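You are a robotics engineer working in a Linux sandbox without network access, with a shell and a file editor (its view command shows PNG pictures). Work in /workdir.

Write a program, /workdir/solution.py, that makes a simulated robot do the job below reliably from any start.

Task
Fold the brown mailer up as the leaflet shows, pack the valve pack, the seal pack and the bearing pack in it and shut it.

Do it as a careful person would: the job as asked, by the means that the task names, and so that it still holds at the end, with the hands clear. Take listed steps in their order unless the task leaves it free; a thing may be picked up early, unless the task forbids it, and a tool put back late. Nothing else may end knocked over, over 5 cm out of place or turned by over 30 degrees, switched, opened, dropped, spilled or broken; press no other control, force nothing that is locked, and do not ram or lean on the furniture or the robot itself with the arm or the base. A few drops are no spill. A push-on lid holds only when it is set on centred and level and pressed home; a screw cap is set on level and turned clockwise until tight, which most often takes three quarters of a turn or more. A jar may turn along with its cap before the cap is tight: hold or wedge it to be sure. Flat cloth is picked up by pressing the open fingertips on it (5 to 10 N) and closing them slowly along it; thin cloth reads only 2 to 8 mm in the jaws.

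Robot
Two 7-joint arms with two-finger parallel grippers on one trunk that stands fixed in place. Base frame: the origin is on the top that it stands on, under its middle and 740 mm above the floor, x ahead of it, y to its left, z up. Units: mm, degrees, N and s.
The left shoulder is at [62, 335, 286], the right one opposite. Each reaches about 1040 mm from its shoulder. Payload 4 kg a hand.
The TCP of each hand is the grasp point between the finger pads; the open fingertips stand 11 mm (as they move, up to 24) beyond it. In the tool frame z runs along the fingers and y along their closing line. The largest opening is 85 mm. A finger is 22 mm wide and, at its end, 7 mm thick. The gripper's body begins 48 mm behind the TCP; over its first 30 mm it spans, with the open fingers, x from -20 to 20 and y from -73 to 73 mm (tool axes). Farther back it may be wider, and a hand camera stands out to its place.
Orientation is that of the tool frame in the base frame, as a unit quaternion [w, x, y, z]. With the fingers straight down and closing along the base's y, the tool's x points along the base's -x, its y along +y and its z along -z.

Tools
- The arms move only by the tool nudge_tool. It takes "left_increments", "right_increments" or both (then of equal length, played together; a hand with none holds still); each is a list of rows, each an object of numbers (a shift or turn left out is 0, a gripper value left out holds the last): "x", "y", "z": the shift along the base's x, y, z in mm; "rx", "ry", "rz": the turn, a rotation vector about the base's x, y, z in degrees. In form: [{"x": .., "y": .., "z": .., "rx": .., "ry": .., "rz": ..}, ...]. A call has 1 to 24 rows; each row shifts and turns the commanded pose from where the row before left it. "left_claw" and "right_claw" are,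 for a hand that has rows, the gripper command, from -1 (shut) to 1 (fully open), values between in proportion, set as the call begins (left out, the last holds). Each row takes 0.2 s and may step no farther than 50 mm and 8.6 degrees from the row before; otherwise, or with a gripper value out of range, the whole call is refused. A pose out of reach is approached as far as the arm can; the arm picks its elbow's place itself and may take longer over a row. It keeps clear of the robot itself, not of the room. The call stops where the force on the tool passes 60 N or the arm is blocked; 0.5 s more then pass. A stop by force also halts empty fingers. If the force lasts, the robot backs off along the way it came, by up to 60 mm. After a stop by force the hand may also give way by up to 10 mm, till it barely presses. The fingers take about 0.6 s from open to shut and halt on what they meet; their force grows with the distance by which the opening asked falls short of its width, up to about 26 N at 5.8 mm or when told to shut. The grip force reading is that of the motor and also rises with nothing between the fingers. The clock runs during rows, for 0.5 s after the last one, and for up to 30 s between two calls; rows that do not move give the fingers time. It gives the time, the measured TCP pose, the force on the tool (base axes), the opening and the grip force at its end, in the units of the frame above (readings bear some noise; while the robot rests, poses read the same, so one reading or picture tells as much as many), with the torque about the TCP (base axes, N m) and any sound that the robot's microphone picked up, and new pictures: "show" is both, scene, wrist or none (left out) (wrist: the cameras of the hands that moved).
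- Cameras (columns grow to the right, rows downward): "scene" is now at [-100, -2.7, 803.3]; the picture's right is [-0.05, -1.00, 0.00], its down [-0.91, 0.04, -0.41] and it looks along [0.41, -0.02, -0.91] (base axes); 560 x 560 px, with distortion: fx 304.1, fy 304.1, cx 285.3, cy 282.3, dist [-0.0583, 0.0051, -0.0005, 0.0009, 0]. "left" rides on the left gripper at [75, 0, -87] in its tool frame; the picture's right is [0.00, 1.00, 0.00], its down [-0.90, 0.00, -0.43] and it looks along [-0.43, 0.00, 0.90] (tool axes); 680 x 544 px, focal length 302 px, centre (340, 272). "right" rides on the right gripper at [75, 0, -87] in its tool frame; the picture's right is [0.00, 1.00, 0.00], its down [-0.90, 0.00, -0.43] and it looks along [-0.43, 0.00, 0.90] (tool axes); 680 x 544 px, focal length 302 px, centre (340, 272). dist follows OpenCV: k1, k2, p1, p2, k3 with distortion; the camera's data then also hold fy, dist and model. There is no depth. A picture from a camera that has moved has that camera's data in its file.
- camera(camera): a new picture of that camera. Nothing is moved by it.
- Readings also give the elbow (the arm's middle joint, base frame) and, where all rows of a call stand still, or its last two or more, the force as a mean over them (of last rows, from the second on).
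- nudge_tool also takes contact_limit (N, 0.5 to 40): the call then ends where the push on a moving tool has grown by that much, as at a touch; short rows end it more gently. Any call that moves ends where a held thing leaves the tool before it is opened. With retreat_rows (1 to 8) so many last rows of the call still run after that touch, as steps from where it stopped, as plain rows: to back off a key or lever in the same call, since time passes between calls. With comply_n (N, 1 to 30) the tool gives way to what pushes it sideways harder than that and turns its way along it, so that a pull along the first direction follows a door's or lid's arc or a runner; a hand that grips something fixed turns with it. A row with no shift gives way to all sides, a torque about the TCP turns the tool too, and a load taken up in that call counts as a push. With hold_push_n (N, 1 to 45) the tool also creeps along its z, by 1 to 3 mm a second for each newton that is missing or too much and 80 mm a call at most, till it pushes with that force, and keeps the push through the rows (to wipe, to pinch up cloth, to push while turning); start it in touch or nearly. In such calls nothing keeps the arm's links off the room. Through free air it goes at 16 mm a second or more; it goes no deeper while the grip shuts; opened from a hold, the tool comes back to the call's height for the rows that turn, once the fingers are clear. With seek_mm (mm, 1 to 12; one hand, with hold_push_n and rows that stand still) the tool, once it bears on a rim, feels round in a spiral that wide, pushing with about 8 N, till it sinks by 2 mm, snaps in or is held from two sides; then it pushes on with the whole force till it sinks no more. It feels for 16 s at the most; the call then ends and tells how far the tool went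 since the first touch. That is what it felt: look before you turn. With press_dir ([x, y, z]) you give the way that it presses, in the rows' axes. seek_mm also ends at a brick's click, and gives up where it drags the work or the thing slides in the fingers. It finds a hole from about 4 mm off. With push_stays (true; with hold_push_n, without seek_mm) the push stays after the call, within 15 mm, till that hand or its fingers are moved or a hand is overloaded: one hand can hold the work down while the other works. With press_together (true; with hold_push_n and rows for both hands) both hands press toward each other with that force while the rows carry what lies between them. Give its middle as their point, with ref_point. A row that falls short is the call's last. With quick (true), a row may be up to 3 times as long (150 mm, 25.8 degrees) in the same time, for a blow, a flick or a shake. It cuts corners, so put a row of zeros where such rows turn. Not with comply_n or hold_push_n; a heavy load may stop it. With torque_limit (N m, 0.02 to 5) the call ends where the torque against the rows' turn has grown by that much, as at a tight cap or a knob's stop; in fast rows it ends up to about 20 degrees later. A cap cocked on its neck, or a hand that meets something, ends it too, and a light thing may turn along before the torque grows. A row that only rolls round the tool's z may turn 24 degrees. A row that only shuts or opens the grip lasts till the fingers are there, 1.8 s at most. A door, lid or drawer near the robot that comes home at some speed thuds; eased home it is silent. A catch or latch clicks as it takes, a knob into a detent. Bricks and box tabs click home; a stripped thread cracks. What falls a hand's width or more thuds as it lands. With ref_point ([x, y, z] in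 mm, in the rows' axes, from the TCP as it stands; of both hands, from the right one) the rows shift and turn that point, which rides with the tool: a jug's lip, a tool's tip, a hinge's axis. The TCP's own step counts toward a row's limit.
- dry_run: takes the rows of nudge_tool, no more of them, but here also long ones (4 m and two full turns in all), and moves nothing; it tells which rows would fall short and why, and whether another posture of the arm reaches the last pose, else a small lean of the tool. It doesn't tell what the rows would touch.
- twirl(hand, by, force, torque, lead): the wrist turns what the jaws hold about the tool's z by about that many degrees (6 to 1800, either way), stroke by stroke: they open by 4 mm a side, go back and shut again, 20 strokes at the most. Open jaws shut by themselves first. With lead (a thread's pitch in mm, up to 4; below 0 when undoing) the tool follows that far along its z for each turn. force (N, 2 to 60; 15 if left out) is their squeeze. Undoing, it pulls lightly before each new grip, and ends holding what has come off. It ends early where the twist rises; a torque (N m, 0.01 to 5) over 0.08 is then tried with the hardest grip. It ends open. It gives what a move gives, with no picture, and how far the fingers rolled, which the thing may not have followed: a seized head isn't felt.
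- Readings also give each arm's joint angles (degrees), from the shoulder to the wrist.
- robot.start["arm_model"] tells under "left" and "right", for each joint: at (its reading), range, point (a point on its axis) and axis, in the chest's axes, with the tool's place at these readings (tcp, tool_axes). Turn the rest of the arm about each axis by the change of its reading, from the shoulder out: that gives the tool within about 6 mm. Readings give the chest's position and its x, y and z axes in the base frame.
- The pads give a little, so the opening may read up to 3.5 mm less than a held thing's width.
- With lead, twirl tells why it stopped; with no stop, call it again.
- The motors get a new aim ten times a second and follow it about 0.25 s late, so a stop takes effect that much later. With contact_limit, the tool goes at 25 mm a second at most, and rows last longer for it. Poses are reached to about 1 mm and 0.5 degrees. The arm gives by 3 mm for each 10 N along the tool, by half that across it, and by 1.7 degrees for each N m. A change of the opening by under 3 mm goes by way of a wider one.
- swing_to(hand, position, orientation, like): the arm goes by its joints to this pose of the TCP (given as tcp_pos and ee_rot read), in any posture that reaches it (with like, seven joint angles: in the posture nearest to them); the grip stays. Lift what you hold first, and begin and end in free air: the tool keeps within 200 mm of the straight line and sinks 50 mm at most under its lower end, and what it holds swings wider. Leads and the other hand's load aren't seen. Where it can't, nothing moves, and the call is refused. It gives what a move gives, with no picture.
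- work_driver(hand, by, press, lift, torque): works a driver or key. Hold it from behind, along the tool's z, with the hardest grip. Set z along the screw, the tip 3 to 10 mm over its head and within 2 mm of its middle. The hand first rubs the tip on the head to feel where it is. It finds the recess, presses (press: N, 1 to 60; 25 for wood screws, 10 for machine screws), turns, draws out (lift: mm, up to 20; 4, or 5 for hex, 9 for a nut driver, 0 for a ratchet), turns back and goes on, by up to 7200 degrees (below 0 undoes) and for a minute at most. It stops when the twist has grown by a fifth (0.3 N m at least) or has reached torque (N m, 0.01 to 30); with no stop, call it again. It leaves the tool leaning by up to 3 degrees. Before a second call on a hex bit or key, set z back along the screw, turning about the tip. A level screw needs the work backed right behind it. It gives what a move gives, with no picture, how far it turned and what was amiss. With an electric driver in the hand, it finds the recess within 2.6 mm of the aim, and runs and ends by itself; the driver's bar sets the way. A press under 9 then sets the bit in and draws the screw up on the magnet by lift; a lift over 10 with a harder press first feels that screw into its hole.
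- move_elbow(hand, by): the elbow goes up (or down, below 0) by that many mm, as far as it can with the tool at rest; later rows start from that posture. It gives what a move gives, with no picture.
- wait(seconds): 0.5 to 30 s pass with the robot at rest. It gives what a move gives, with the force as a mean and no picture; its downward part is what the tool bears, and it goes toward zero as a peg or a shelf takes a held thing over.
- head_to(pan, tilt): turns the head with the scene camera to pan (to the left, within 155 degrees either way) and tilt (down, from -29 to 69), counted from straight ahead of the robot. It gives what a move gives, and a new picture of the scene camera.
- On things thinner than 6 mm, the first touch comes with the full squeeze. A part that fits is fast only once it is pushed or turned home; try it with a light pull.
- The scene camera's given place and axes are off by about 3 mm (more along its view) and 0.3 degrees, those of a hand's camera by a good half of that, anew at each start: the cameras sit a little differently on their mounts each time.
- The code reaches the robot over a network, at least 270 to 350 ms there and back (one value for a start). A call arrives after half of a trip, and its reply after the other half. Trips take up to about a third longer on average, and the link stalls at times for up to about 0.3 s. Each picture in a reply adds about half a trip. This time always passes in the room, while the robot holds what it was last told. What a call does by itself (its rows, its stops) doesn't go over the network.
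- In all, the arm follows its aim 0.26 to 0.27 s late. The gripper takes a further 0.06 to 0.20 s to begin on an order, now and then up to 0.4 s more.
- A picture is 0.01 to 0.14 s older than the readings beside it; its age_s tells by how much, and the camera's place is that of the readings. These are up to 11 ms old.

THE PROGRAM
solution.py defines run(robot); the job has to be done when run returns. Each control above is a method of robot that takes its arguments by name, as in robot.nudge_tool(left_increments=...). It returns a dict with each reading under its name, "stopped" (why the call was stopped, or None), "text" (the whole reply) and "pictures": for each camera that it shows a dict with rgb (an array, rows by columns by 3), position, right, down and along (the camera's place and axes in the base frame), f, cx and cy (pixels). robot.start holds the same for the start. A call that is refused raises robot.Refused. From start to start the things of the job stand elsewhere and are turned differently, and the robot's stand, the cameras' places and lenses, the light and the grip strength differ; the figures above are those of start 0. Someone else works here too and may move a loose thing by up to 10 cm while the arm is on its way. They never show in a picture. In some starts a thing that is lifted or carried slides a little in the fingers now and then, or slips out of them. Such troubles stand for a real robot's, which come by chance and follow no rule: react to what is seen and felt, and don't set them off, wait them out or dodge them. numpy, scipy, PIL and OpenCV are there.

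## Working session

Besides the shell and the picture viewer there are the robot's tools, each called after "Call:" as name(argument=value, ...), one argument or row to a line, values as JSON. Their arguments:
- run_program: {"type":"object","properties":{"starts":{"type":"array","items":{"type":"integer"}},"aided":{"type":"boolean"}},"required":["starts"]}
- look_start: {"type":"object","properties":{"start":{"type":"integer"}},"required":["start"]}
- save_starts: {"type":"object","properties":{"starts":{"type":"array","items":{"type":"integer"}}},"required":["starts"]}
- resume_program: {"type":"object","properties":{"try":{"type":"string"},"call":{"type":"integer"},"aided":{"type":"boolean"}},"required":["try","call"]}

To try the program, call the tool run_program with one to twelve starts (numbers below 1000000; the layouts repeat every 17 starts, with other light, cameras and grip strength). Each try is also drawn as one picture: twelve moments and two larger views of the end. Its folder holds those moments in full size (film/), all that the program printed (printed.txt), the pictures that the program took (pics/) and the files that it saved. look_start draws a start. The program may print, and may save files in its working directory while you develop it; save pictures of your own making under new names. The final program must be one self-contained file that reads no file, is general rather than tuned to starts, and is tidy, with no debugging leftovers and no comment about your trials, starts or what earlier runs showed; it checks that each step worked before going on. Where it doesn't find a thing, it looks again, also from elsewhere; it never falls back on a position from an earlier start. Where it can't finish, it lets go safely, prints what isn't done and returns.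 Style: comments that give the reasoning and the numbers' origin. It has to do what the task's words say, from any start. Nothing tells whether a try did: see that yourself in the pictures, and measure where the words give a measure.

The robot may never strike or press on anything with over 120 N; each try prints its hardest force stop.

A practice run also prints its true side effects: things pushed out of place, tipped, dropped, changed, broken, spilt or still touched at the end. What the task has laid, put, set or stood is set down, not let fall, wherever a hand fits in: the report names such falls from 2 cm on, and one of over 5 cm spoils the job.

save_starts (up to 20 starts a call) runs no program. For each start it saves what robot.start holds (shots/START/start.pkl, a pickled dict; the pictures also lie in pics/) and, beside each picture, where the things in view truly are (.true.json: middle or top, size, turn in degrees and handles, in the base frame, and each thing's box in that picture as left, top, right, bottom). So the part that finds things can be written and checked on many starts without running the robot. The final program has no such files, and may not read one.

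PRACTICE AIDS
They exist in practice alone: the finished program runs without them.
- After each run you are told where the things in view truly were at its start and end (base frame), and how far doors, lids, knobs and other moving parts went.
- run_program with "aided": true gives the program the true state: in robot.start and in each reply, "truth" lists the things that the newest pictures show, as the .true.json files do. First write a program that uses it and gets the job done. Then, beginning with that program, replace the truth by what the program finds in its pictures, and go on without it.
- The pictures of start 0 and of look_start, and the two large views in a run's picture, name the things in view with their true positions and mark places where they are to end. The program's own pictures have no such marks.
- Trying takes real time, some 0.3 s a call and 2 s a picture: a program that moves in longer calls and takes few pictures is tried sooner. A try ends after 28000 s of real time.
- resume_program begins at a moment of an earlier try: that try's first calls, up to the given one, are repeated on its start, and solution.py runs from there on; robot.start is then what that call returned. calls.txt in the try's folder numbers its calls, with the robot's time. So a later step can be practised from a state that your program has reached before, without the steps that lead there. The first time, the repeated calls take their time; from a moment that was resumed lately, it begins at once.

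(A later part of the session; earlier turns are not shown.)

```bash
cd /workdir; ls; ls dev runs; wc -l dev/*.py
```

```text
dev
pics
runs
shots
solution.py
start0
dev:
b.sh
base0.py
base1.py
core.py
dbg.py
e1.py
e2.py
e3.py
grip.py
job.py
kin.py
lay.py
mock.py
plans.py
rect.py
rig.py
s019.pkl
s028.pkl
s030.pkl
t1.py
t2.py
t3.py
t4.py
t5.py
top.py

runs:
002_start6
003_start12
004_start12
005_start12
006_start12
007_start12
008_start12
009_start12
010_start12
011_start12
012_start12
013_start12
014_start12
015_start12
016_start12
017_start12
018_start12
019_start12
020_start12
021_start12
022_start12
023_start12
024_start12
025_start12
026_start12
027_start12
028_start12
029_start12
030_start12
031_start12
032_start12
   37 dev/base0.py
   65 dev/base1.py
  341 dev/core.py
   52 dev/dbg.py
   33 dev/e1.py
   10 dev/e2.py
   10 dev/e3.py
   19 dev/grip.py
  223 dev/job.py
   42 dev/kin.py
   25 dev/lay.py
   61 dev/mock.py
  214 dev/plans.py
   21 dev/rect.py
  246 dev/rig.py
   19 dev/t1.py
    9 dev/t2.py
   16 dev/t3.py
   14 dev/t4.py
   12 dev/t5.py
   20 dev/top.py
 1489 total
```

```bash
cd /workdir; cat dev/core.py
```

```text
import collections
import functools
import itertools

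import cv2
import numpy as np
from scipy.spatial.distance import cdist
from scipy.spatial.transform import Rotation

HANDS = ("left", "right")
OTHER = {"left": "right", "right": "left"}
U, V, W = np.eye(3)


# ---------------------------------------------------------------- geometry

def sin(deg):
    return np.sin(np.radians(deg))


def cos(deg):
    return np.cos(np.radians(deg))


def unit(v):
    v = np.asarray(v, float)
    return v / np.linalg.norm(v)


def turn(axis, deg):
    """Rotation matrix about a unit axis (Rodrigues)."""
    x, y, z = axis
    k = np.array([[0, -z, y], [z, 0, -x], [-y, x, 0]], float)
    return np.eye(3) + sin(deg) * k + (1 - cos(deg)) * k @ k


def frame(z, x):
    """Tool axes with the fingers along z and the camera's side toward x."""
    z = unit(z)
    x = unit(np.asarray(x, float) - z * (z @ x))
    return np.column_stack([x, np.cross(z, x), z])


def heading(deg):
    return np.array([cos(deg), sin(deg), 0.0])


def wrap(deg):
    return (deg + 180) % 360 - 180


def between(a, b, t):
    """The pose (place, axes) at share t of the way from pose a to pose b."""
    step = Rotation.from_matrix(b[1] @ a[1].T).as_rotvec()
    return a[0] + t * (b[0] - a[0]), Rotation.from_rotvec(t * step).as_matrix() @ a[1]


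def shifted(pose, shift):
    return pose[0] + shift, pose[1]


def drawn(pose, mm):
    """The pose drawn back along the fingers."""
    return pose[0] - mm * pose[1][:, 2], pose[1]


def stack(poses):
    return np.array([p[0] for p in poses]), np.array([p[1] for p in poses])


def gap(a, b):
    """Shift (mm) and turn (degrees) from pose a to pose b."""
    c = (np.trace(b[1] @ a[1].T) - 1) / 2
    return np.linalg.norm(b[0] - a[0]), np.degrees(np.arccos(np.clip(c, -1, 1)))


def refine(poses, mm, deg):
    """The same path with no step over mm or deg."""
    out = [poses[0]]
    for a, b in zip(poses, poses[1:]):
        shift, angle = gap(a, b)
        n = int(max(1, np.ceil(shift / mm), np.ceil(angle / deg)))
        out += [between(a, b, k / n) for k in range(1, n)] + [b]
    return out


# -------------------------------------------------------------- the mailer
# Mailer frame: origin under the floor's middle, u along the floor, v toward
# the lid, w up. Outlines are those of the flat blank in mm, measured in
# rectified hand-camera pictures. The card is 3 mm thick and bends about its
# middle layer.

CARD = 3.0
HINGE_W = CARD / 2
FLOOR_U, FLOOR_V = 108.0, 66.5
WALL_U, FRONT_V, BACK_V = 105.3, 129.5, 129.2
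OUTER_U, TOP_U, INNER_U = 171.7, 178.0, 239.0
LID_U, LID_V, WING_U, TUCK_V = 97.0, 259.0, 150.7, 315.5


def mirrored(half):
    return half + [(-u, v) for u, v in half[::-1]]


def make_panels():
    """name: (parent, point on the crease, axis that folds it inward, outline).

    The floor's own angle tips the whole mailer about the back wall's crease."""
    panels = {
        "floor": (None, (0, FLOOR_V), -U, mirrored([(FLOOR_U, -FLOOR_V), (FLOOR_U, FLOOR_V)])),
        "front": ("floor", (0, -FLOOR_V), -U, mirrored(
            [(4, -120.3), (8.5, -124), (10, -FRONT_V), (WALL_U, -FRONT_V), (WALL_U, -FLOOR_V)])),
        "back": ("floor", (0, FLOOR_V), U, mirrored([(WALL_U, FLOOR_V), (WALL_U, BACK_V)])),
        "lid": ("back", (0, BACK_V), U, mirrored([(LID_U, BACK_V), (LID_U, LID_V)])),
        "tuck": ("lid", (0, LID_V), U, mirrored(
            [(92.5, LID_V), (92.5, 298), (90, 306.5), (84, 313), (76, TUCK_V)])),
    }
    ear = [(WALL_U, 70.3), (163.5, 70.3), (167.3, 74), (167.3, 111.5), (143, 124.5), (WALL_U, 127.3)]
    tabs = [(INNER_U, 22.5), (242, 24.5), (242, 45.5), (INNER_U, 47.5)]
    inner = [(INNER_U, 60.7), (TOP_U, 63.2)]
    sides = {
        "front ear": ("front", WALL_U, [(u, -v) for u, v in ear]),
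        "back ear": ("back", WALL_U, ear),
        "outer": ("floor", FLOOR_U, [(FLOOR_U, -67.5), (OUTER_U, -67.5), (OUTER_U, 67.5), (FLOOR_U, 67.5)]),
        "top": ("outer", OUTER_U, [(OUTER_U, -63.3), (TOP_U, -63.3), (TOP_U, 63.3), (OUTER_U, 63.3)]),
        "inner": ("top", TOP_U, [(u, -v) for u, v in (tabs + inner)[::-1]] + tabs + inner),
        "wing": ("lid", LID_U, [(LID_U, 131.5), (110, 135), (125, 146), (138, 162), (WING_U, 186),
                                (WING_U, 233.5), (LID_U, 251.5)]),
    }
    for s in (1, -1):
        for name, (parent, at, outline) in sides.items():
            parent = parent if parent in panels else (parent, s)
            panels[name, s] = (parent, (s * at, 0), -s * V, [(s * u, v) for u, v in outline])
    return panels


def fill(outline, pitch):
    """Points on a flat outline and inside it, about pitch apart, in the middle layer."""
    ring = np.array(outline, np.float32)
    points = [a + (b - a) * t for a, b in zip(ring, np.roll(ring, -1, 0))
              for t in np.arange(0, 1, 1 / np.ceil(np.linalg.norm(b - a) / pitch))]
    low, high = ring.min(0), ring.max(0)
    points += [(u, v) for u in np.arange(low[0], high[0], pitch) for v in np.arange(low[1], high[1], pitch)
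               if cv2.pointPolygonTest(ring, (float(u), float(v)), True) > pitch / 2]
    return np.column_stack([np.array(points), np.full(len(points), HINGE_W)])


PANELS = make_panels()
PANEL_POINTS = {name: fill(panel[3], 10) for name, panel in PANELS.items()}


class Mailer:
    """Where the mailer lies and how far each crease is folded (degrees)."""

    def __init__(self, x, y, yaw, folds=None):
        self.x, self.y, self.yaw = x, y, yaw
        self.origin = np.array([x, y, 0.0])
        self.axes = turn(W, yaw)
        self.folds = {name: 0.0 for name in PANELS} | (folds or {})
        self.placed = {}

    def folded(self, folds):
        return Mailer(self.x, self.y, self.yaw, self.folds | folds)

    def moved(self, x, y, yaw):
        return Mailer(x, y, yaw, self.folds)

    def panel(self, name):
        """Turn and shift that take a point of the flat blank to the mailer frame."""
        if name not in self.placed:
            parent, at, axis, _ = PANELS[name]
            axes, shift = self.panel(parent) if parent else (np.eye(3), np.zeros(3))
            fold, at = turn(axis, self.folds[name]), np.array([*at, HINGE_W])
            self.placed[name] = axes @ fold, shift + axes @ (at - fold @ at)
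        return self.placed[name]

    def on(self, name, flat):
        axes, shift = self.panel(name)
        return np.asarray(flat, float) @ axes.T + shift

    def carry(self, name, pose):
        """Where a hand is that grips a panel, given its pose on the flat blank."""
        return self.on(name, pose[0]), self.panel(name)[0] @ pose[1]

    def to_base(self, points):
        return np.asarray(points, float) @ self.axes.T + self.origin

    def from_base(self, points):
        return (np.asarray(points, float) - self.origin) @ self.axes

    def place(self, pose):
        """A pose of the mailer frame in the base frame."""
        return self.to_base(pose[0]), self.axes @ pose[1]

    def local(self, pose):
        return self.from_base(pose[0]), self.axes.T @ pose[1]

    def points(self, without=()):
        return np.vstack([self.on(n, p) for n, p in PANEL_POINTS.items() if n not in without])


# ---------------------------------------------------------------- the robot

PAD_X, PAD_T = 11.0, 7.0


def reach(opening):
    """How far the fingertips stand beyond the TCP: the pads ride on a 57.5 mm link."""
    return np.sqrt(57.5 ** 2 - (opening / 2 - 5.5) ** 2) - 33.3


TIP = reach(0)


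@functools.lru_cache
def hand_boxes(opening):
    """The hand as boxes (middles, half sizes) in the tool frame, measured in pictures of it."""
    y, z, out = opening / 2, reach(opening), opening / 85
    boxes = [(-20, 20, -42, 42, -104, -48), (-38, 38, -38, 38, -160, -103), (-57, -30, -20, 20, -121, -83),
             (62, 101, -22, 22, -117, -80), (35, 85, -46, 46, -175, -135), (35, 70, -8, 8, -128, -100),
             (-43, 43, -43, 43, -330, -160)]
    for x, y0, y1, z0, z1 in [(PAD_X, y, y + PAD_T, z - 37, z), (PAD_X, y, y + 13, z - 40, z - 6),
                              (14, y, y + 22, z - 44, z - 25), (15, y, y + 33, z - 58, z - 42),
                              (20, y * 0.6, 48 + 28 * out, z - 76, z - 58),
                              (20, 0, 64 + 10 * out, -78 - 15 * out, z - 76)]:
        boxes += [(-x, x, y0, y1, z0, z1), (-x, x, -y1, -y0, z0, z1)]
    boxes = np.array(boxes, float)
    return (boxes[:, ::2] + boxes[:, 1::2]) / 2, (boxes[:, 1::2] - boxes[:, ::2]) / 2


CORNERS = np.array(list(itertools.product((-1, 1), repeat=3)), float)


def hand_corners(pose, opening):
    middles, halves = hand_boxes(opening)
    corners = (middles[:, None] + halves[:, None] * CORNERS).reshape(-1, 3)
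    return corners @ np.swapaxes(pose[1], -1, -2) + pose[0][..., None, :]


def near_hand(pose, points):
    local = (points - pose[0]) @ pose[1]
    return local[(np.abs(local - (20, 0, -150)) < (105, 100, 200)).all(1)]


def hand_gap(pose, opening, points):
    """Least distance from the hand to the points, up to 25."""
    middles, halves = hand_boxes(opening)
    beyond = np.abs(near_hand(pose, points)[:, None] - middles) - halves
    return (np.linalg.norm(np.maximum(beyond, 0), axis=2) + np.minimum(beyond.max(2), 0)).min(initial=25.0)


def hand_overlap(pose, opening, points, way):
    """How far the hand has to go along a way to be clear of the points that are in it or just ahead."""
    middles, halves = hand_boxes(opening)
    way = -way @ pose[1] + 1e-9
    offset = middles - near_hand(pose, points)[:, None]
    enter = ((offset - halves * np.sign(way)) / way).max(2)
    leave = ((offset + halves * np.sign(way)) / way).min(2)
    return leave[enter < np.minimum(leave, 20)].max(initial=0.0)


class Arm:
    """One arm as a shoulder, elbow and wrist with the elbow kept up; good to a few degrees.

    Its methods take one pose or arrays of them."""

    def __init__(self, start, hand):
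        model = start["arm_model"][hand]
        chest, origin = np.array(start["chest axes"]).T, np.array(start["chest position"])
        point = np.array(model["point"]) @ chest.T + origin
        self.shoulder = np.array([*point[0, :2], point[1, 2]])
        self.upper = np.linalg.norm(point[3] - point[1])
        self.fore = np.linalg.norm(point[5] - point[3])
        self.tool = np.linalg.norm(np.array(model["tcp"]) - model["point"][5])
        self.limits = np.array(model["range"], float)
        # The two arms are mirror images, so their roll joints count opposite ways.
        sense = np.sign(model["axis"][0][2])
        self.signs = np.array([sense, 1, -sense, 1, -sense, 1, -sense])

    def joints(self, pose):
        """Joint angles for a TCP pose; out of reach, those of the straight arm."""
        place, axes = pose
        way = place - self.tool * axes[..., 2] - self.shoulder
        far = np.linalg.norm(way, axis=-1)
        bend = np.arccos(np.clip((far ** 2 - self.upper ** 2 - self.fore ** 2) / (2 * self.upper * self.fore), -1, 1))
        swing = np.arctan2(way[..., 1], way[..., 0])
        lean = np.arccos(way[..., 2] / far) - np.arctan2(self.fore * np.sin(bend), self.upper + self.fore * np.cos(bend))
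        x, y, z = np.moveaxis(axes, -2, 0)
        s, c, sf, cf = (f(a)[..., None] for a in (swing, lean + bend) for f in (np.sin, np.cos))
        under, across, along = cf * (c * x + s * y) - sf * z, c * y - s * x, sf * (c * x + s * y) + cf * z
        return self.signs * np.degrees(np.stack(
            [swing, lean, 0 * lean, bend, np.arctan2(across[..., 2], under[..., 2]),
             np.arccos(np.clip(along[..., 2], -1, 1)), np.arctan2(-along[..., 1], along[..., 0])], -1))

    def pose(self, joints):
        q = joints * self.signs
        upper = Rotation.from_euler("ZY", q[..., :2], degrees=True).as_matrix()
        fore = Rotation.from_euler("ZY", q[..., :2] + q[..., 2:4] * (0, 1), degrees=True).as_matrix()
        axes = fore @ Rotation.from_euler("ZYZ", q[..., 4:] + (0, 0, 180), degrees=True).as_matrix()
        return self.shoulder + self.upper * upper[..., 2] + self.fore * fore[..., 2] + self.tool * axes[..., 2], axes

    def slack(self, q):
        """Way left to the nearest joint limit or to a straight elbow or wrist, roughly in mm at the hand."""
        limits = np.minimum(q - self.limits[:, 0], self.limits[:, 1] - q) * (3, 3, 3, 5, 3, 3, 1.5)
        slack = np.minimum(limits.min(-1), np.minimum(2 * (q[..., 3] - 25), 3 * (q[..., 5] - 8)))
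        # Along a path, a roll joint that jumps by half a turn has run through its end stop.
        if q.ndim > 1:
            slack[..., 1:][np.abs(np.diff(q, axis=-2)).max(-1) > 150] = -100
        return slack

    def balls(self, pose, q, opening):
        """The whole arm as balls (x, y, z, radius), from its foot to the fingers."""
        place, axes = pose
        swing, lean = q[..., 0] * self.signs[0], q[..., 1]
        elbow = self.shoulder + self.upper * np.stack([sin(lean) * cos(swing), sin(lean) * sin(swing), cos(lean)], -1)
        chain = [self.shoulder * (1, 1, 0.1) + 0 * place, self.shoulder + 0 * place, elbow,
                 place - self.tool * axes[..., 2], place - 150 * axes[..., 2]]
        links = [a + (b - a) * k / n for a, b, n in zip(chain, chain[1:], (5, 8, 7, 5)) for k in range(n)]
        y, z = opening / 2, reach(opening)
        hand = np.array([(0, 0, -150, 42), (0, 0, -120, 42), (0, 0, -75, 32), (-44, 0, -102, 26),
                         (82, 0, -98, 28), (60, 24, -155, 30), (60, -24, -155, 30)]
                        + [(0, s * a, b, r) for s in (1, -1) for a, b, r in
                           [(48 + y / 4, -68, 24), (y + 16, z - 52, 21), (y + 6, z - 26, 14), (y + 4, z - 8, 13)]])
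        middles = np.concatenate([np.stack(links, -2), hand[:, :3] @ np.swapaxes(axes, -1, -2) + place[..., None, :]], -2)
        # The links are 46 mm round; the shoulder's and elbow's housings stand out farther.
        radii = np.array([65 if k in (5, 13) else 46 for k in range(len(links))] + list(hand[:, 3]))
        return np.concatenate([middles, radii[:, None] + 0 * middles[..., :1]], -1)


def ball_gap(arms, other):
    """Gap from each of a stack of ball sets to all the other balls."""
    other = other.reshape(-1, 4)
    apart = (cdist(arms[..., :3].reshape(-1, 3), other[:, :3]) - other[:, 3]).min(1)
    return (apart.reshape(arms.shape[:-1]) - arms[..., 3]).min(-1)


def post_gap(points):
    """Distance to the head's post: a foot 50 mm round the origin and a rod that leans back."""
    x, y, z = np.moveaxis(points, -1, 0)
    foot = np.sqrt((x - 10) ** 2 + y ** 2 + np.maximum(z - 90, 0) ** 2) - 50
    return np.minimum(foot, np.hypot(x + 15 + z / 12, y) - 28)
```

```bash
cd /workdir; cat dev/rig.py
```

```text
# Roughly how many mm the hand's farthest part moves for a degree of each joint.
JOINT_MM = np.array([8, 9, 0, 8, 5, 5, 2])


class Trouble(Exception):
    """A step did not work and cannot be put right."""


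class Rig:
    """Both arms: keeps their commanded poses, plays paths and plans free moves."""

    def __init__(self, robot):
        self.robot, self.reply = robot, robot.start
        self.arms = {h: Arm(robot.start, h) for h in HANDS}
        self.aim = {h: self.pose(h) for h in HANDS}
        self.opening = {h: 85.0 for h in HANDS}
        self.obstacles = [post_gap]
        self.pressing, self.gripping = set(), set()

    # -- readings

    def pose(self, hand):
        w, x, y, z = self.reply[hand + "_ee_rot"]
        return np.array(self.reply[hand + "_tcp_pos"], float), Rotation.from_quat([x, y, z, w]).as_matrix()

    def point(self, hand, part):
        place, axes = self.pose(hand)
        return place + axes @ np.asarray(part, float)

    def force(self, hand):
        return np.array(self.reply[hand + "_contact_force"], float)

    def width(self, hand):
        return self.reply[hand + "_gripper_width"]

    def picture(self, camera):
        return self.robot.camera(camera=camera)["pictures"][camera]

    # -- plain moves

    def play(self, paths, grip=None, step=45.0, swivel=8.0, rest=0, **options):
        """Run the hands through their poses side by side. True if something stopped them."""
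        hands = list(paths)
        rows, at = {h: [] for h in hands}, {h: self.aim[h] for h in hands}
        for k in range(max(map(len, paths.values()))):
            goal = {h: paths[h][min(k, len(paths[h]) - 1)] for h in hands}
            n = int(max(1, *np.ceil([np.divide(gap(at[h], goal[h]), (step, swivel)).max() - 1e-6 for h in hands])))
            for h in hands:
                spin = Rotation.from_matrix(goal[h][1] @ at[h][1].T).as_rotvec(degrees=True)
                values = np.concatenate([goal[h][0] - at[h][0], spin]) / n
                rows[h] += [dict(zip(("x", "y", "z", "rx", "ry", "rz"), values.tolist()))] * n
            at = goal
        for h in hands:
            rows[h] += [{"x": 0.0}] * rest
        self.opening.update(grip or {})
        self.pressing -= set(hands)
        claws = {h + "_claw": float(np.clip(mm / 42.5 - 1, -1, 1)) for h, mm in (grip or {}).items()}
        for k in range(0, len(rows[hands[0]]), 24):
            self.reply = self.robot.nudge_tool(
                **{h + "_increments": rows[h][k:k + 24] for h in hands}, **claws, **options)
            if self.reply["stopped"] or "out of reach" in self.reply["text"]:
                self.aim.update({h: self.pose(h) for h in hands})
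                return True
        self.aim.update(at)
        return False

    def move(self, hand, poses, grip=None, **options):
        return self.play({hand: poses}, None if grip is None else {hand: grip}, **options)

    def press(self, hand, newtons):
        """Press straight down, and keep pressing while the other hand works."""
        self.move(hand, [self.aim[hand]], rest=4, hold_push_n=newtons, push_stays=True, press_dir=[0, 0, -1])
        self.aim[hand] = self.pose(hand)
        self.pressing.add(hand)

    def swing(self, hand, pose):
        """Go by the joints to the elbow-up posture that the plans assume."""
        x, y, z, w = Rotation.from_matrix(pose[1]).as_quat().tolist()
        self.reply = self.robot.swing_to(hand=hand, position=pose[0].tolist(), orientation=[w, x, y, z],
                                         like=self.arms[hand].joints(pose).tolist())
        self.aim[hand] = self.pose(hand) if self.reply["stopped"] else pose

    # -- planning

    def survey(self, hand, path, opening):
        """Room (mm) to the joint limits and the fixed things at each pose of a stacked path, and the arm's balls."""
        arm = self.arms[hand]
        q = arm.joints(path)
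        room, balls = arm.slack(q), arm.balls(path, q, opening)
        for obstacle in self.obstacles:
            room = np.minimum(room, (obstacle(balls[..., 6:, :3]) - balls[..., 6:, 3]).min(-1))
        # The hand and its camera against the arm's own foot and shoulder.
        own = balls[..., 20:, :3] - arm.shoulder
        own[..., 2] = np.maximum(own[..., 2], 0)
        return np.minimum(room, (np.linalg.norm(own, axis=-1) - balls[..., 20:, 3] - 55).min(-1)), balls

    def margins(self, hand, path, opening, other, cloud):
        """At each pose of a stacked path: room for the arm, and its gaps to the other arm, the cloud and the table."""
        room, balls = self.survey(hand, path, opening)
        return np.column_stack([room, ball_gap(balls, other), [hand_gap(pose, opening, cloud) for pose in zip(*path)],
                                hand_corners(path, opening)[..., 2].min(1)])

    def free_path(self, hand, start, goal, other, cloud, opening):
        """A way that clears the card, the room and the other arm; None if none is found."""
        arm, ends = self.arms[hand], stack([start, goal])
        at_ends = np.vstack([self.margins(hand, stack([end]), opening, other, cloud) for end in (start, goal)]) - 2.5
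        if at_ends[1, 1] < -2.5:
            return None

        def free(path):
            """How many poses in a row are clear. The two ends are given, so less is asked near them."""
            away = np.maximum(cdist(path[0], ends[0]) - 45, 0)
            least = np.minimum((at_ends + 0.15 * away[..., None]).min(1), (10, 15, 15, 35))
            return np.argmin([*(self.margins(hand, path, opening, other, cloud) >= least).all(1), False])

        def way_out(pose, height):
            for mm in (0, 60, 140):
                out = drawn(pose, mm)
                path = refine([pose, out, shifted(out, max(0, height - out[0][2]) * W)], 15, 8)
                if free(stack(path)) == len(path):
                    return path

        def advance(a, b):
            """The clear part of the straight way between two sets of joint angles, and whether that is all of it."""
            line = np.linspace(a, b, 2 + int(np.abs((b - a) * JOINT_MM).sum() / 25))
            count = 0
            for k in range(0, len(line), 8):
                count += free(arm.pose(line[k:k + 8]))
                if count < min(k + 8, len(line)):
                    break
            return line[:max(count, 1)], count == len(line)

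        # As a person would: out, up, across and down.
        for height in (0, 120, 200, 290, 360):
            up, down = way_out(start, height), way_out(goal, height)
            if up and down:
                line, whole = advance(arm.joints(up[-1]), arm.joints(down[-1]))
                if whole:
                    return thin(up + list(zip(*arm.pose(line))) + down[::-1])
        line = detour(arm, *arm.joints(ends), advance)
        return None if line is None else thin([start, *zip(*arm.pose(line)), goal])

    def route(self, goals, cloud, grip):
        """Moves that bring one hand or both through free air to their goals; None if there are none."""
        wide = {h: max(self.opening[h], grip.get(h, 0)) for h in HANDS}
        balls = lambda h, path: self.survey(h, stack(path), wide[h])[1]
        for legs in self.orders(goals):
            at, paths = dict(self.aim), []
            at.update({h: shifted(at[h], 13 * W) for h, _ in legs if h in self.pressing})
            for h, goal in legs:
                path = self.free_path(h, at[h], goal, balls(OTHER[h], [at[OTHER[h]]]), cloud, wide[h])
                if path is None:
                    break
                at[h] = goal
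                paths.append((h, path))
            else:
                break
        else:
            return None
        moves = []
        while paths:
            (a, one), *paths = paths
            moves.append({a: one[1:]})
            if paths and paths[0][0] != a:
                b, two = paths[0]
                first, second = balls(a, one), balls(b, two)
                # Start the second arm as early as it stays clear of the first.
                for wait in range(0, len(one), 2):
                    if all(ball_gap(first[min(k, len(one) - 1)], second[min(k - wait, len(two) - 1)]) > 15
                           for k in range(wait + 1, len(one) + 1)):
                        moves[-1][b] = (two[:1] * wait + two)[1:]
                        del paths[0]
                        break
        return moves

    def follow(self, moves, grip):
        for paths in moves:
            # A pressing hand is aimed 12 mm into the table and would drag the card along: it lifts first.
            for h in self.pressing & set(paths):
                self.move(h, [shifted(self.aim[h], 25 * W)])
                self.aim[h] = self.pose(h)
            if self.play(paths, {h: mm for h, mm in grip.items() if h in paths}):
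                raise Trouble("an arm was stopped on its way")
            # In free air the reading is the truth: the next rows then make up for what the arm is off by.
            self.aim.update({h: self.pose(h) for h in paths})

    def orders(self, goals):
        """Orders in which the hands can go: directly, or with one of them drawn back first."""
        yield from itertools.permutations(goals.items())
        for h in HANDS:
            if h not in self.pressing | self.gripping or h in goals:
                rest = [(o, pose) for o, pose in goals.items() if o != h]
                yield [(h, self.parked(h)), *rest, *([(h, goals[h])] if h in goals else [])]

    def parked(self, hand):
        """High up, a hand's length in front of its own shoulder and a little inward."""
        arm = self.arms[hand]
        joints = arm.joints((arm.shoulder * (1, 1, 0) + (260, -60 * np.sign(arm.shoulder[1]), 330), frame(-W, U)))
        joints[6] = np.clip(arm.joints(self.aim[hand])[6], -100, 100)
        return arm.pose(joints)


def detour(arm, start, goal, advance):
    """Joint angles round what is in the way: random trees grow from both ends till they meet, then corners are cut."""
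    dice = np.random.default_rng(0)
    trees = [[[start]], [[goal]]]

    def grow(tree, aim):
        way = min(tree, key=lambda way: np.abs((way[-1] - aim) * JOINT_MM).sum())
        line, whole = advance(way[-1], aim)
        if len(line) > 1:
            tree.append(way + [line[-1]])
        return way + [line[-1]], whole

    for k in range(300):
        own, far = trees[k % 2], trees[1 - k % 2]
        place, axes = arm.pose(own[dice.integers(len(own))][-1])
        swivel = Rotation.from_rotvec(dice.normal(0, dice.uniform(0, 0.4), 3)).as_matrix()
        place = place + dice.normal(0, 110, 3) + max(300 - place[2], 0) * W * dice.uniform(0, 1.2)
        count = len(own)
        out, _ = grow(own, arm.joints((place, swivel @ axes)))
        if len(own) == count:
            continue
        back, whole = grow(far, out[-1])
        if whole:
            corners = (out + back[::-1])[::1 if k % 2 == 0 else -1]
            lines = []
            while len(corners) > 1:
                n = next((n for n in range(len(corners) - 1, 1, -1) if advance(corners[0], corners[n])[1]), 1)
                lines.append(np.linspace(corners[0], corners[n], 30))
                corners = corners[n:]
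            return np.vstack(lines)


def thin(path):
    """Drop poses from a fine path so that the rest are about one full row apart."""
    out, last = [path[0]], 0
    for k in range(1, len(path) - 1):
        shift, angle = gap(out[-1], path[k + 1])
        extra = sum(gap(a, b)[0] for a, b in zip(path[last:k + 1], path[last + 1:])) - shift
        if shift > 45 or angle > 8 or extra > 3:
            out.append(path[k])
            last = k
    return out + [path[-1]]
```

```bash
cd /workdir; cat dev/plans.py
```

```text
# ------------------------------------------------------------------- plans
# Each way of doing a step is a Plan: hand poses in the mailer frame. A step
# offers many, with different leans and rolls of the hand, so that one of them
# suits an arm wherever the mailer lies.

Plan = collections.namedtuple("Plan", "poses opening cost push jaws", defaults=(0, 0, None, ()))

CAMERAS = (-V, V, U, -U)
GRIP_JAWS = 30.0
END = np.array([0, 0, TIP])
# The shut fingers end 22 by 15 mm; 6 mm farther up they are 26 mm thick.
FINGERTIP = np.array([(x, s * y, z) for y, z in ((7.5, 0), (13, -6)) for x in (-PAD_X, PAD_X) for s in (1, -1)])


def lean(out=0, back=0, camera=-V):
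    """Tool axes of a hand that points down, its body leaning toward +u (out) and +v (back)."""
    return turn(U, -back) @ turn(V, out) @ frame(-W, camera)


def put(point, axes, part=END):
    """The TCP pose that puts a part of the tool on a point."""
    return np.asarray(point, float) - axes @ part, axes


def standing(point, axes):
    """The shut fingers with their lowest corner at the point's height."""
    return put(np.asarray(point, float) - (FINGERTIP @ axes.T)[:, 2].min() * W, axes)


def against(box, panel, flat, axes):
    """The shut hand laid on a panel's outer face, its tip at that point of the blank or as near as it gets."""
    normal = -box.panel(panel)[0][:, 2]
    pose = put(box.on(panel, (*flat, 0)) + (FINGERTIP @ axes.T @ -normal).max() * normal, axes)
    face = box.on(panel, PANEL_POINTS[panel]) + HINGE_W * normal
    return shifted(pose, hand_overlap(pose, 0, face, normal) * normal)


def fingers_first(pose, box, panel, within=38):
    """Whether the fingertips, and not the hand's body, bear on the panel."""
    axes, shift = box.panel(panel)
    return (shift - pose[0] - pose[1] @ END) @ axes[:, 2] < within


def backed_off(pose, cloud, way, margin, opening=0):
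    """The pose shifted along a way till it is clear of the cloud."""
    while hand_gap(pose, opening, cloud) < margin:
        pose = shifted(pose, 8 * way)
    return pose


def clears(poses, opening, clouds, margin=3.0):
    return all(hand_gap(p, opening, c) > margin for p, c in zip(poses, clouds))


def above_table(poses, opening, least=7.0):
    return all(hand_corners(p, opening)[:, 2].min() > least for p in poses)


def prising(box, panel, edge, push, axes, bite, bent):
    """A flat panel prised up by its 3 mm edge to 115 degrees, from where it springs back to about 58.

    The first pose just touches the edge. The finger is then aimed a bite into
    it (the arm gives, 1.8 N a mm across the tool and 3.3 along it), so that
    friction carries the edge along the arc that bent(angle) gives."""
    corners = FINGERTIP[:4] @ axes.T
    lead = corners @ (push - 3 * W)
    part = END + FINGERTIP[:4][lead > lead.max() - 0.5].mean(0)
    edge = np.array([*edge, 0.0])
    poses = [put(edge + W, axes, part), put(edge - 0.5 * push - 0.5 * W, axes, part)]
    poses += [put(edge + bite * push - 0.5 * W, axes, part)] * 2
    for angle in (2.5, 6, 11, 18, 26, 35, 45, 56, 67, 79, 91, 103, 115):
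        point = box.folded(bent(angle)).on(panel, edge + bite * (1 - angle / 250) * push)
        poses.append(put(point - 0.5 * W, axes, part))
    return poses + [shifted(poses[-1], 14 * W - 22 * push)]


def holds(states, places):
    """Ways to press the card on the table that stay clear of its raised parts in all these states."""
    cloud = np.vstack([state.points() for state in states])
    cloud = cloud[cloud[:, 2] > 6]
    plans = []
    for place, (out, back), camera in itertools.product(
            places, [(0, 0), (12, 0), (-12, 0), (0, 12), (0, -12), (22, 0), (-22, 0), (0, 22), (0, -22), (0, -36)], CAMERAS):
        pose = standing((*place, CARD), lean(out, back, camera))
        if clears([pose, shifted(pose, 12 * W)], 0, [cloud] * 2, 2):
            plans.append(Plan([pose], 0, np.hypot(*np.subtract(place, places[0])) / 50 + np.hypot(out, back) / 6))
    return plans


def side_folds(s, outer, roll):
    """Of the two creases beside the wall's top, the one next to the inner wall gives first."""
    return {("outer", s): outer, ("top", s): max(roll - 100, 0) * 9 / 8, ("inner", s): min(roll, 100) - max(roll - 100, 0) / 8}


# The four panels with a free edge that are short enough to be prised up:
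# (way to the edge, its distance from the floor's middle, places along it).
# The places avoid the front wall's thumb notch and the inner walls' tabs.
ENDS = {"front": (-V, FRONT_V, (30, -30, 65, -65)), "tuck": (V, TUCK_V, (0, 35, -35, 60, -60)),
        ("inner", 1): (U, INNER_U, (0,)), ("inner", -1): (-U, INNER_U, (0,))}


def bent(panel, angle):
    return side_folds(panel[1], 0, angle) if panel[0] == "inner" else {panel: angle}


def prisings(box, panel):
    """An end panel prised up, the narrow side of the fingers to its edge."""
    way, far, places = ENDS[panel]
    along = np.cross(way, W)
    plans = []
    for at, tilt, camera in itertools.product(places, (0, 15, -15, 28, -28), (way, -way)):
        axes = turn(way, tilt) @ frame(-W, camera)
        poses = prising(box, panel, (far * way + at * along)[:2], -way, axes, 8, functools.partial(bent, panel))
        plans.append(Plan(poses, 0, abs(at) / 20 + abs(tilt) / 6, -way))
    return plans


def grips(states, panel):
    """An end panel held between the pads, 33 mm deep, through these states; the first pose is the approach."""
    way, far, places = ENDS[panel]
    along = np.cross(way, W)
    clouds = [state.points(without=[panel]) for state in states]
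    plans = []
    for at, tilt, camera in itertools.product(places, (0, 15, -15, 30, -30), (along, -along)):
        grip = put((far - 33) * way + at * along + HINGE_W * W, turn(W, tilt) @ frame(-way, camera))
        poses = [state.carry(panel, grip) for state in states]
        if clears(poses, 0, clouds) and above_table(poses[:1], GRIP_JAWS, 3):
            poses = [states[0].local(state.place(pose)) for state, pose in zip(states, poses)]
            plans.append(Plan([drawn(poses[0], 50), *poses], GRIP_JAWS, abs(at) / 20 + abs(tilt) / 6))
    return plans


def wall_pushes(box):
    """The front wall pushed from outside to 141 degrees, from where it springs back to about 80."""
    states = [box.folded({"front": a}) for a in (box.folds["front"], *range(63, 142, 13), 115, 92, 76)]
    plans = []
    for u, out, back, camera in itertools.product((35, -35, 70, -70), (0, 14, -14, 28, -28), (-10, -24), CAMERAS):
        poses = [against(state, "front", (u, -FLOOR_V - 47), lean(out, back, camera)) for state in states]
        if above_table(poses, 0) and fingers_first(poses[0], states[0], "front"):
            poses = [shifted(poses[0], -20 * V), *poses, shifted(poses[-1], -25 * V)]
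            plans.append(Plan(poses, 0, abs(out) / 6 + abs(u) / 25 + 2 * abs(camera[0])))
    return plans


def ear_sweeps(box, name, s):
    """An ear swept to 150 degrees, from where it springs back to about 80.

    The finger starts at the ear's end, clear of the lid's wing, and ends low
    down, where it has little leverage on the wall."""
    ear, k = (name, s), (1 if name == "back ear" else -1)
    angles = np.array([box.folds[ear] - 7, *range(10, 151, 20), 120, 90, 66])
    states = [box.folded({ear: a}) for a in angles]
    places = np.column_stack([s * (WALL_U + np.interp(angles, (0, 20, 60), (61, 56, 46))),
                              k * (FLOOR_V + np.interp(angles, (20, 110), (37, 24)))])
    clouds = [state.points(without=[ear]) for state in states]
    plans = []
    leans = [(0, 0), (-12, -12), (-24, -24), (12, 12), (12 * k, 0), (0, -14)]
    for (out, late), (first, last), camera in itertools.product([(0, 0), (12, 12), (24, 12), (36, 24)], leans, CAMERAS):
        poses = []
        for state, place, cloud, share in zip(states, places, clouds, np.clip(np.maximum.accumulate(angles) / 110, 0, 1)):
            poses.append(against(state, ear, place, lean(s * (out + share * (late - out)), first + share * (last - first), camera)))
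            if hand_gap(poses[-1], 0, cloud) < 1 or not fingers_first(poses[-1], state, ear):
                break
        else:
            if above_table(poses, 0):
                plans.append(Plan(poses, 0, abs(out - 15) / 10 + abs(first - last) / 8 + abs(last) / 8))
    return plans


def ear_holds(box, s):
    """Both long walls drawn upright and the box held down, by two fingertips on the top edges of this side's ears.

    The ears stand 5 mm too high for the roll while the walls lean out, and
    friction locks them there. They are also carried inward, so that the press
    falls inside the floor's edge and the box cannot tip."""
    goal = {"front": 93, "back": 93, ("front ear", s): 112, ("back ear", s): 112}
    plans = []
    for out, camera in itertools.product((0, -10, 10), (U, -U)):
        poses, jaws = [], []
        for share, press in ((0, -1), (0, 5), (0.35, 5), (0.7, 5), (1, 5)):
            state = box.folded({n: box.folds[n] + share * (a - box.folds[n]) for n, a in goal.items()})
            front, back = (state.on((n, s), (s * 151, k * 120, HINGE_W)) for n, k in (("front ear", -1), ("back ear", 1)))
            jaws.append(min(back[1] - front[1] - PAD_T, 85))
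            tips = (front + back) / 2 + (abs(front - back)[2] / 2 - press) * W
            poses.append(put(tips, lean(s * out, 0, camera), reach(jaws[-1]) * W))
        if clears(poses[:1], jaws[0], [box.points(without=[("front ear", s), ("back ear", s)])], 0):
            plans.append(Plan(poses, jaws[0], abs(out) / 6, jaws=jaws))
    return plans


ROLL_JAWS = 44.0


def rolls(box, s):
    """An inner wall rolled over: the upper finger bends it in, then the jaws come down over both walls."""
    tips = np.array([0, 0, reach(ROLL_JAWS)])
    plans = []
    for back, camera in itertools.product((0, -8, -16, 8, 16), (-V, V)):
        def astride(half, tilt):
            """Both fingertips on a V of this half angle, whose middle line leans outward by tilt."""
            leg = (ROLL_JAWS / 2 - 3.15 - HINGE_W * cos(half)) / sin(half)
            top = np.array([s * (FLOOR_U - 3.15 * cos(tilt)), 0, 65.2 + 3.15 * sin(tilt)])
            point = top + (leg * cos(half) - HINGE_W * sin(half)) * lean(s * tilt)[:, 2]
            return put(point - 8 * V, turn(V, s * tilt) @ lean(0, back, camera), tips)

        start = astride(45, 45)
        poses = [shifted(start, (s * u, 0, w)) for u, w in ((117, 23), (82, 28), (52, 31), (34, 28), (20, 21), (8, 11))]
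        poses += [astride(a, a) for a in (45, 38, 32, 27, 23, 20)] + [astride(20, tilt) for tilt in (13, 6, 0)]
        lid = box.points(without=[n for n in PANELS if n not in ("lid", "tuck", ("wing", s))])
        if clears(poses, ROLL_JAWS, [lid] * len(poses)) and above_table(poses, ROLL_JAWS):
            plans.append(Plan(poses, ROLL_JAWS, abs(back) / 4))
    return plans
```

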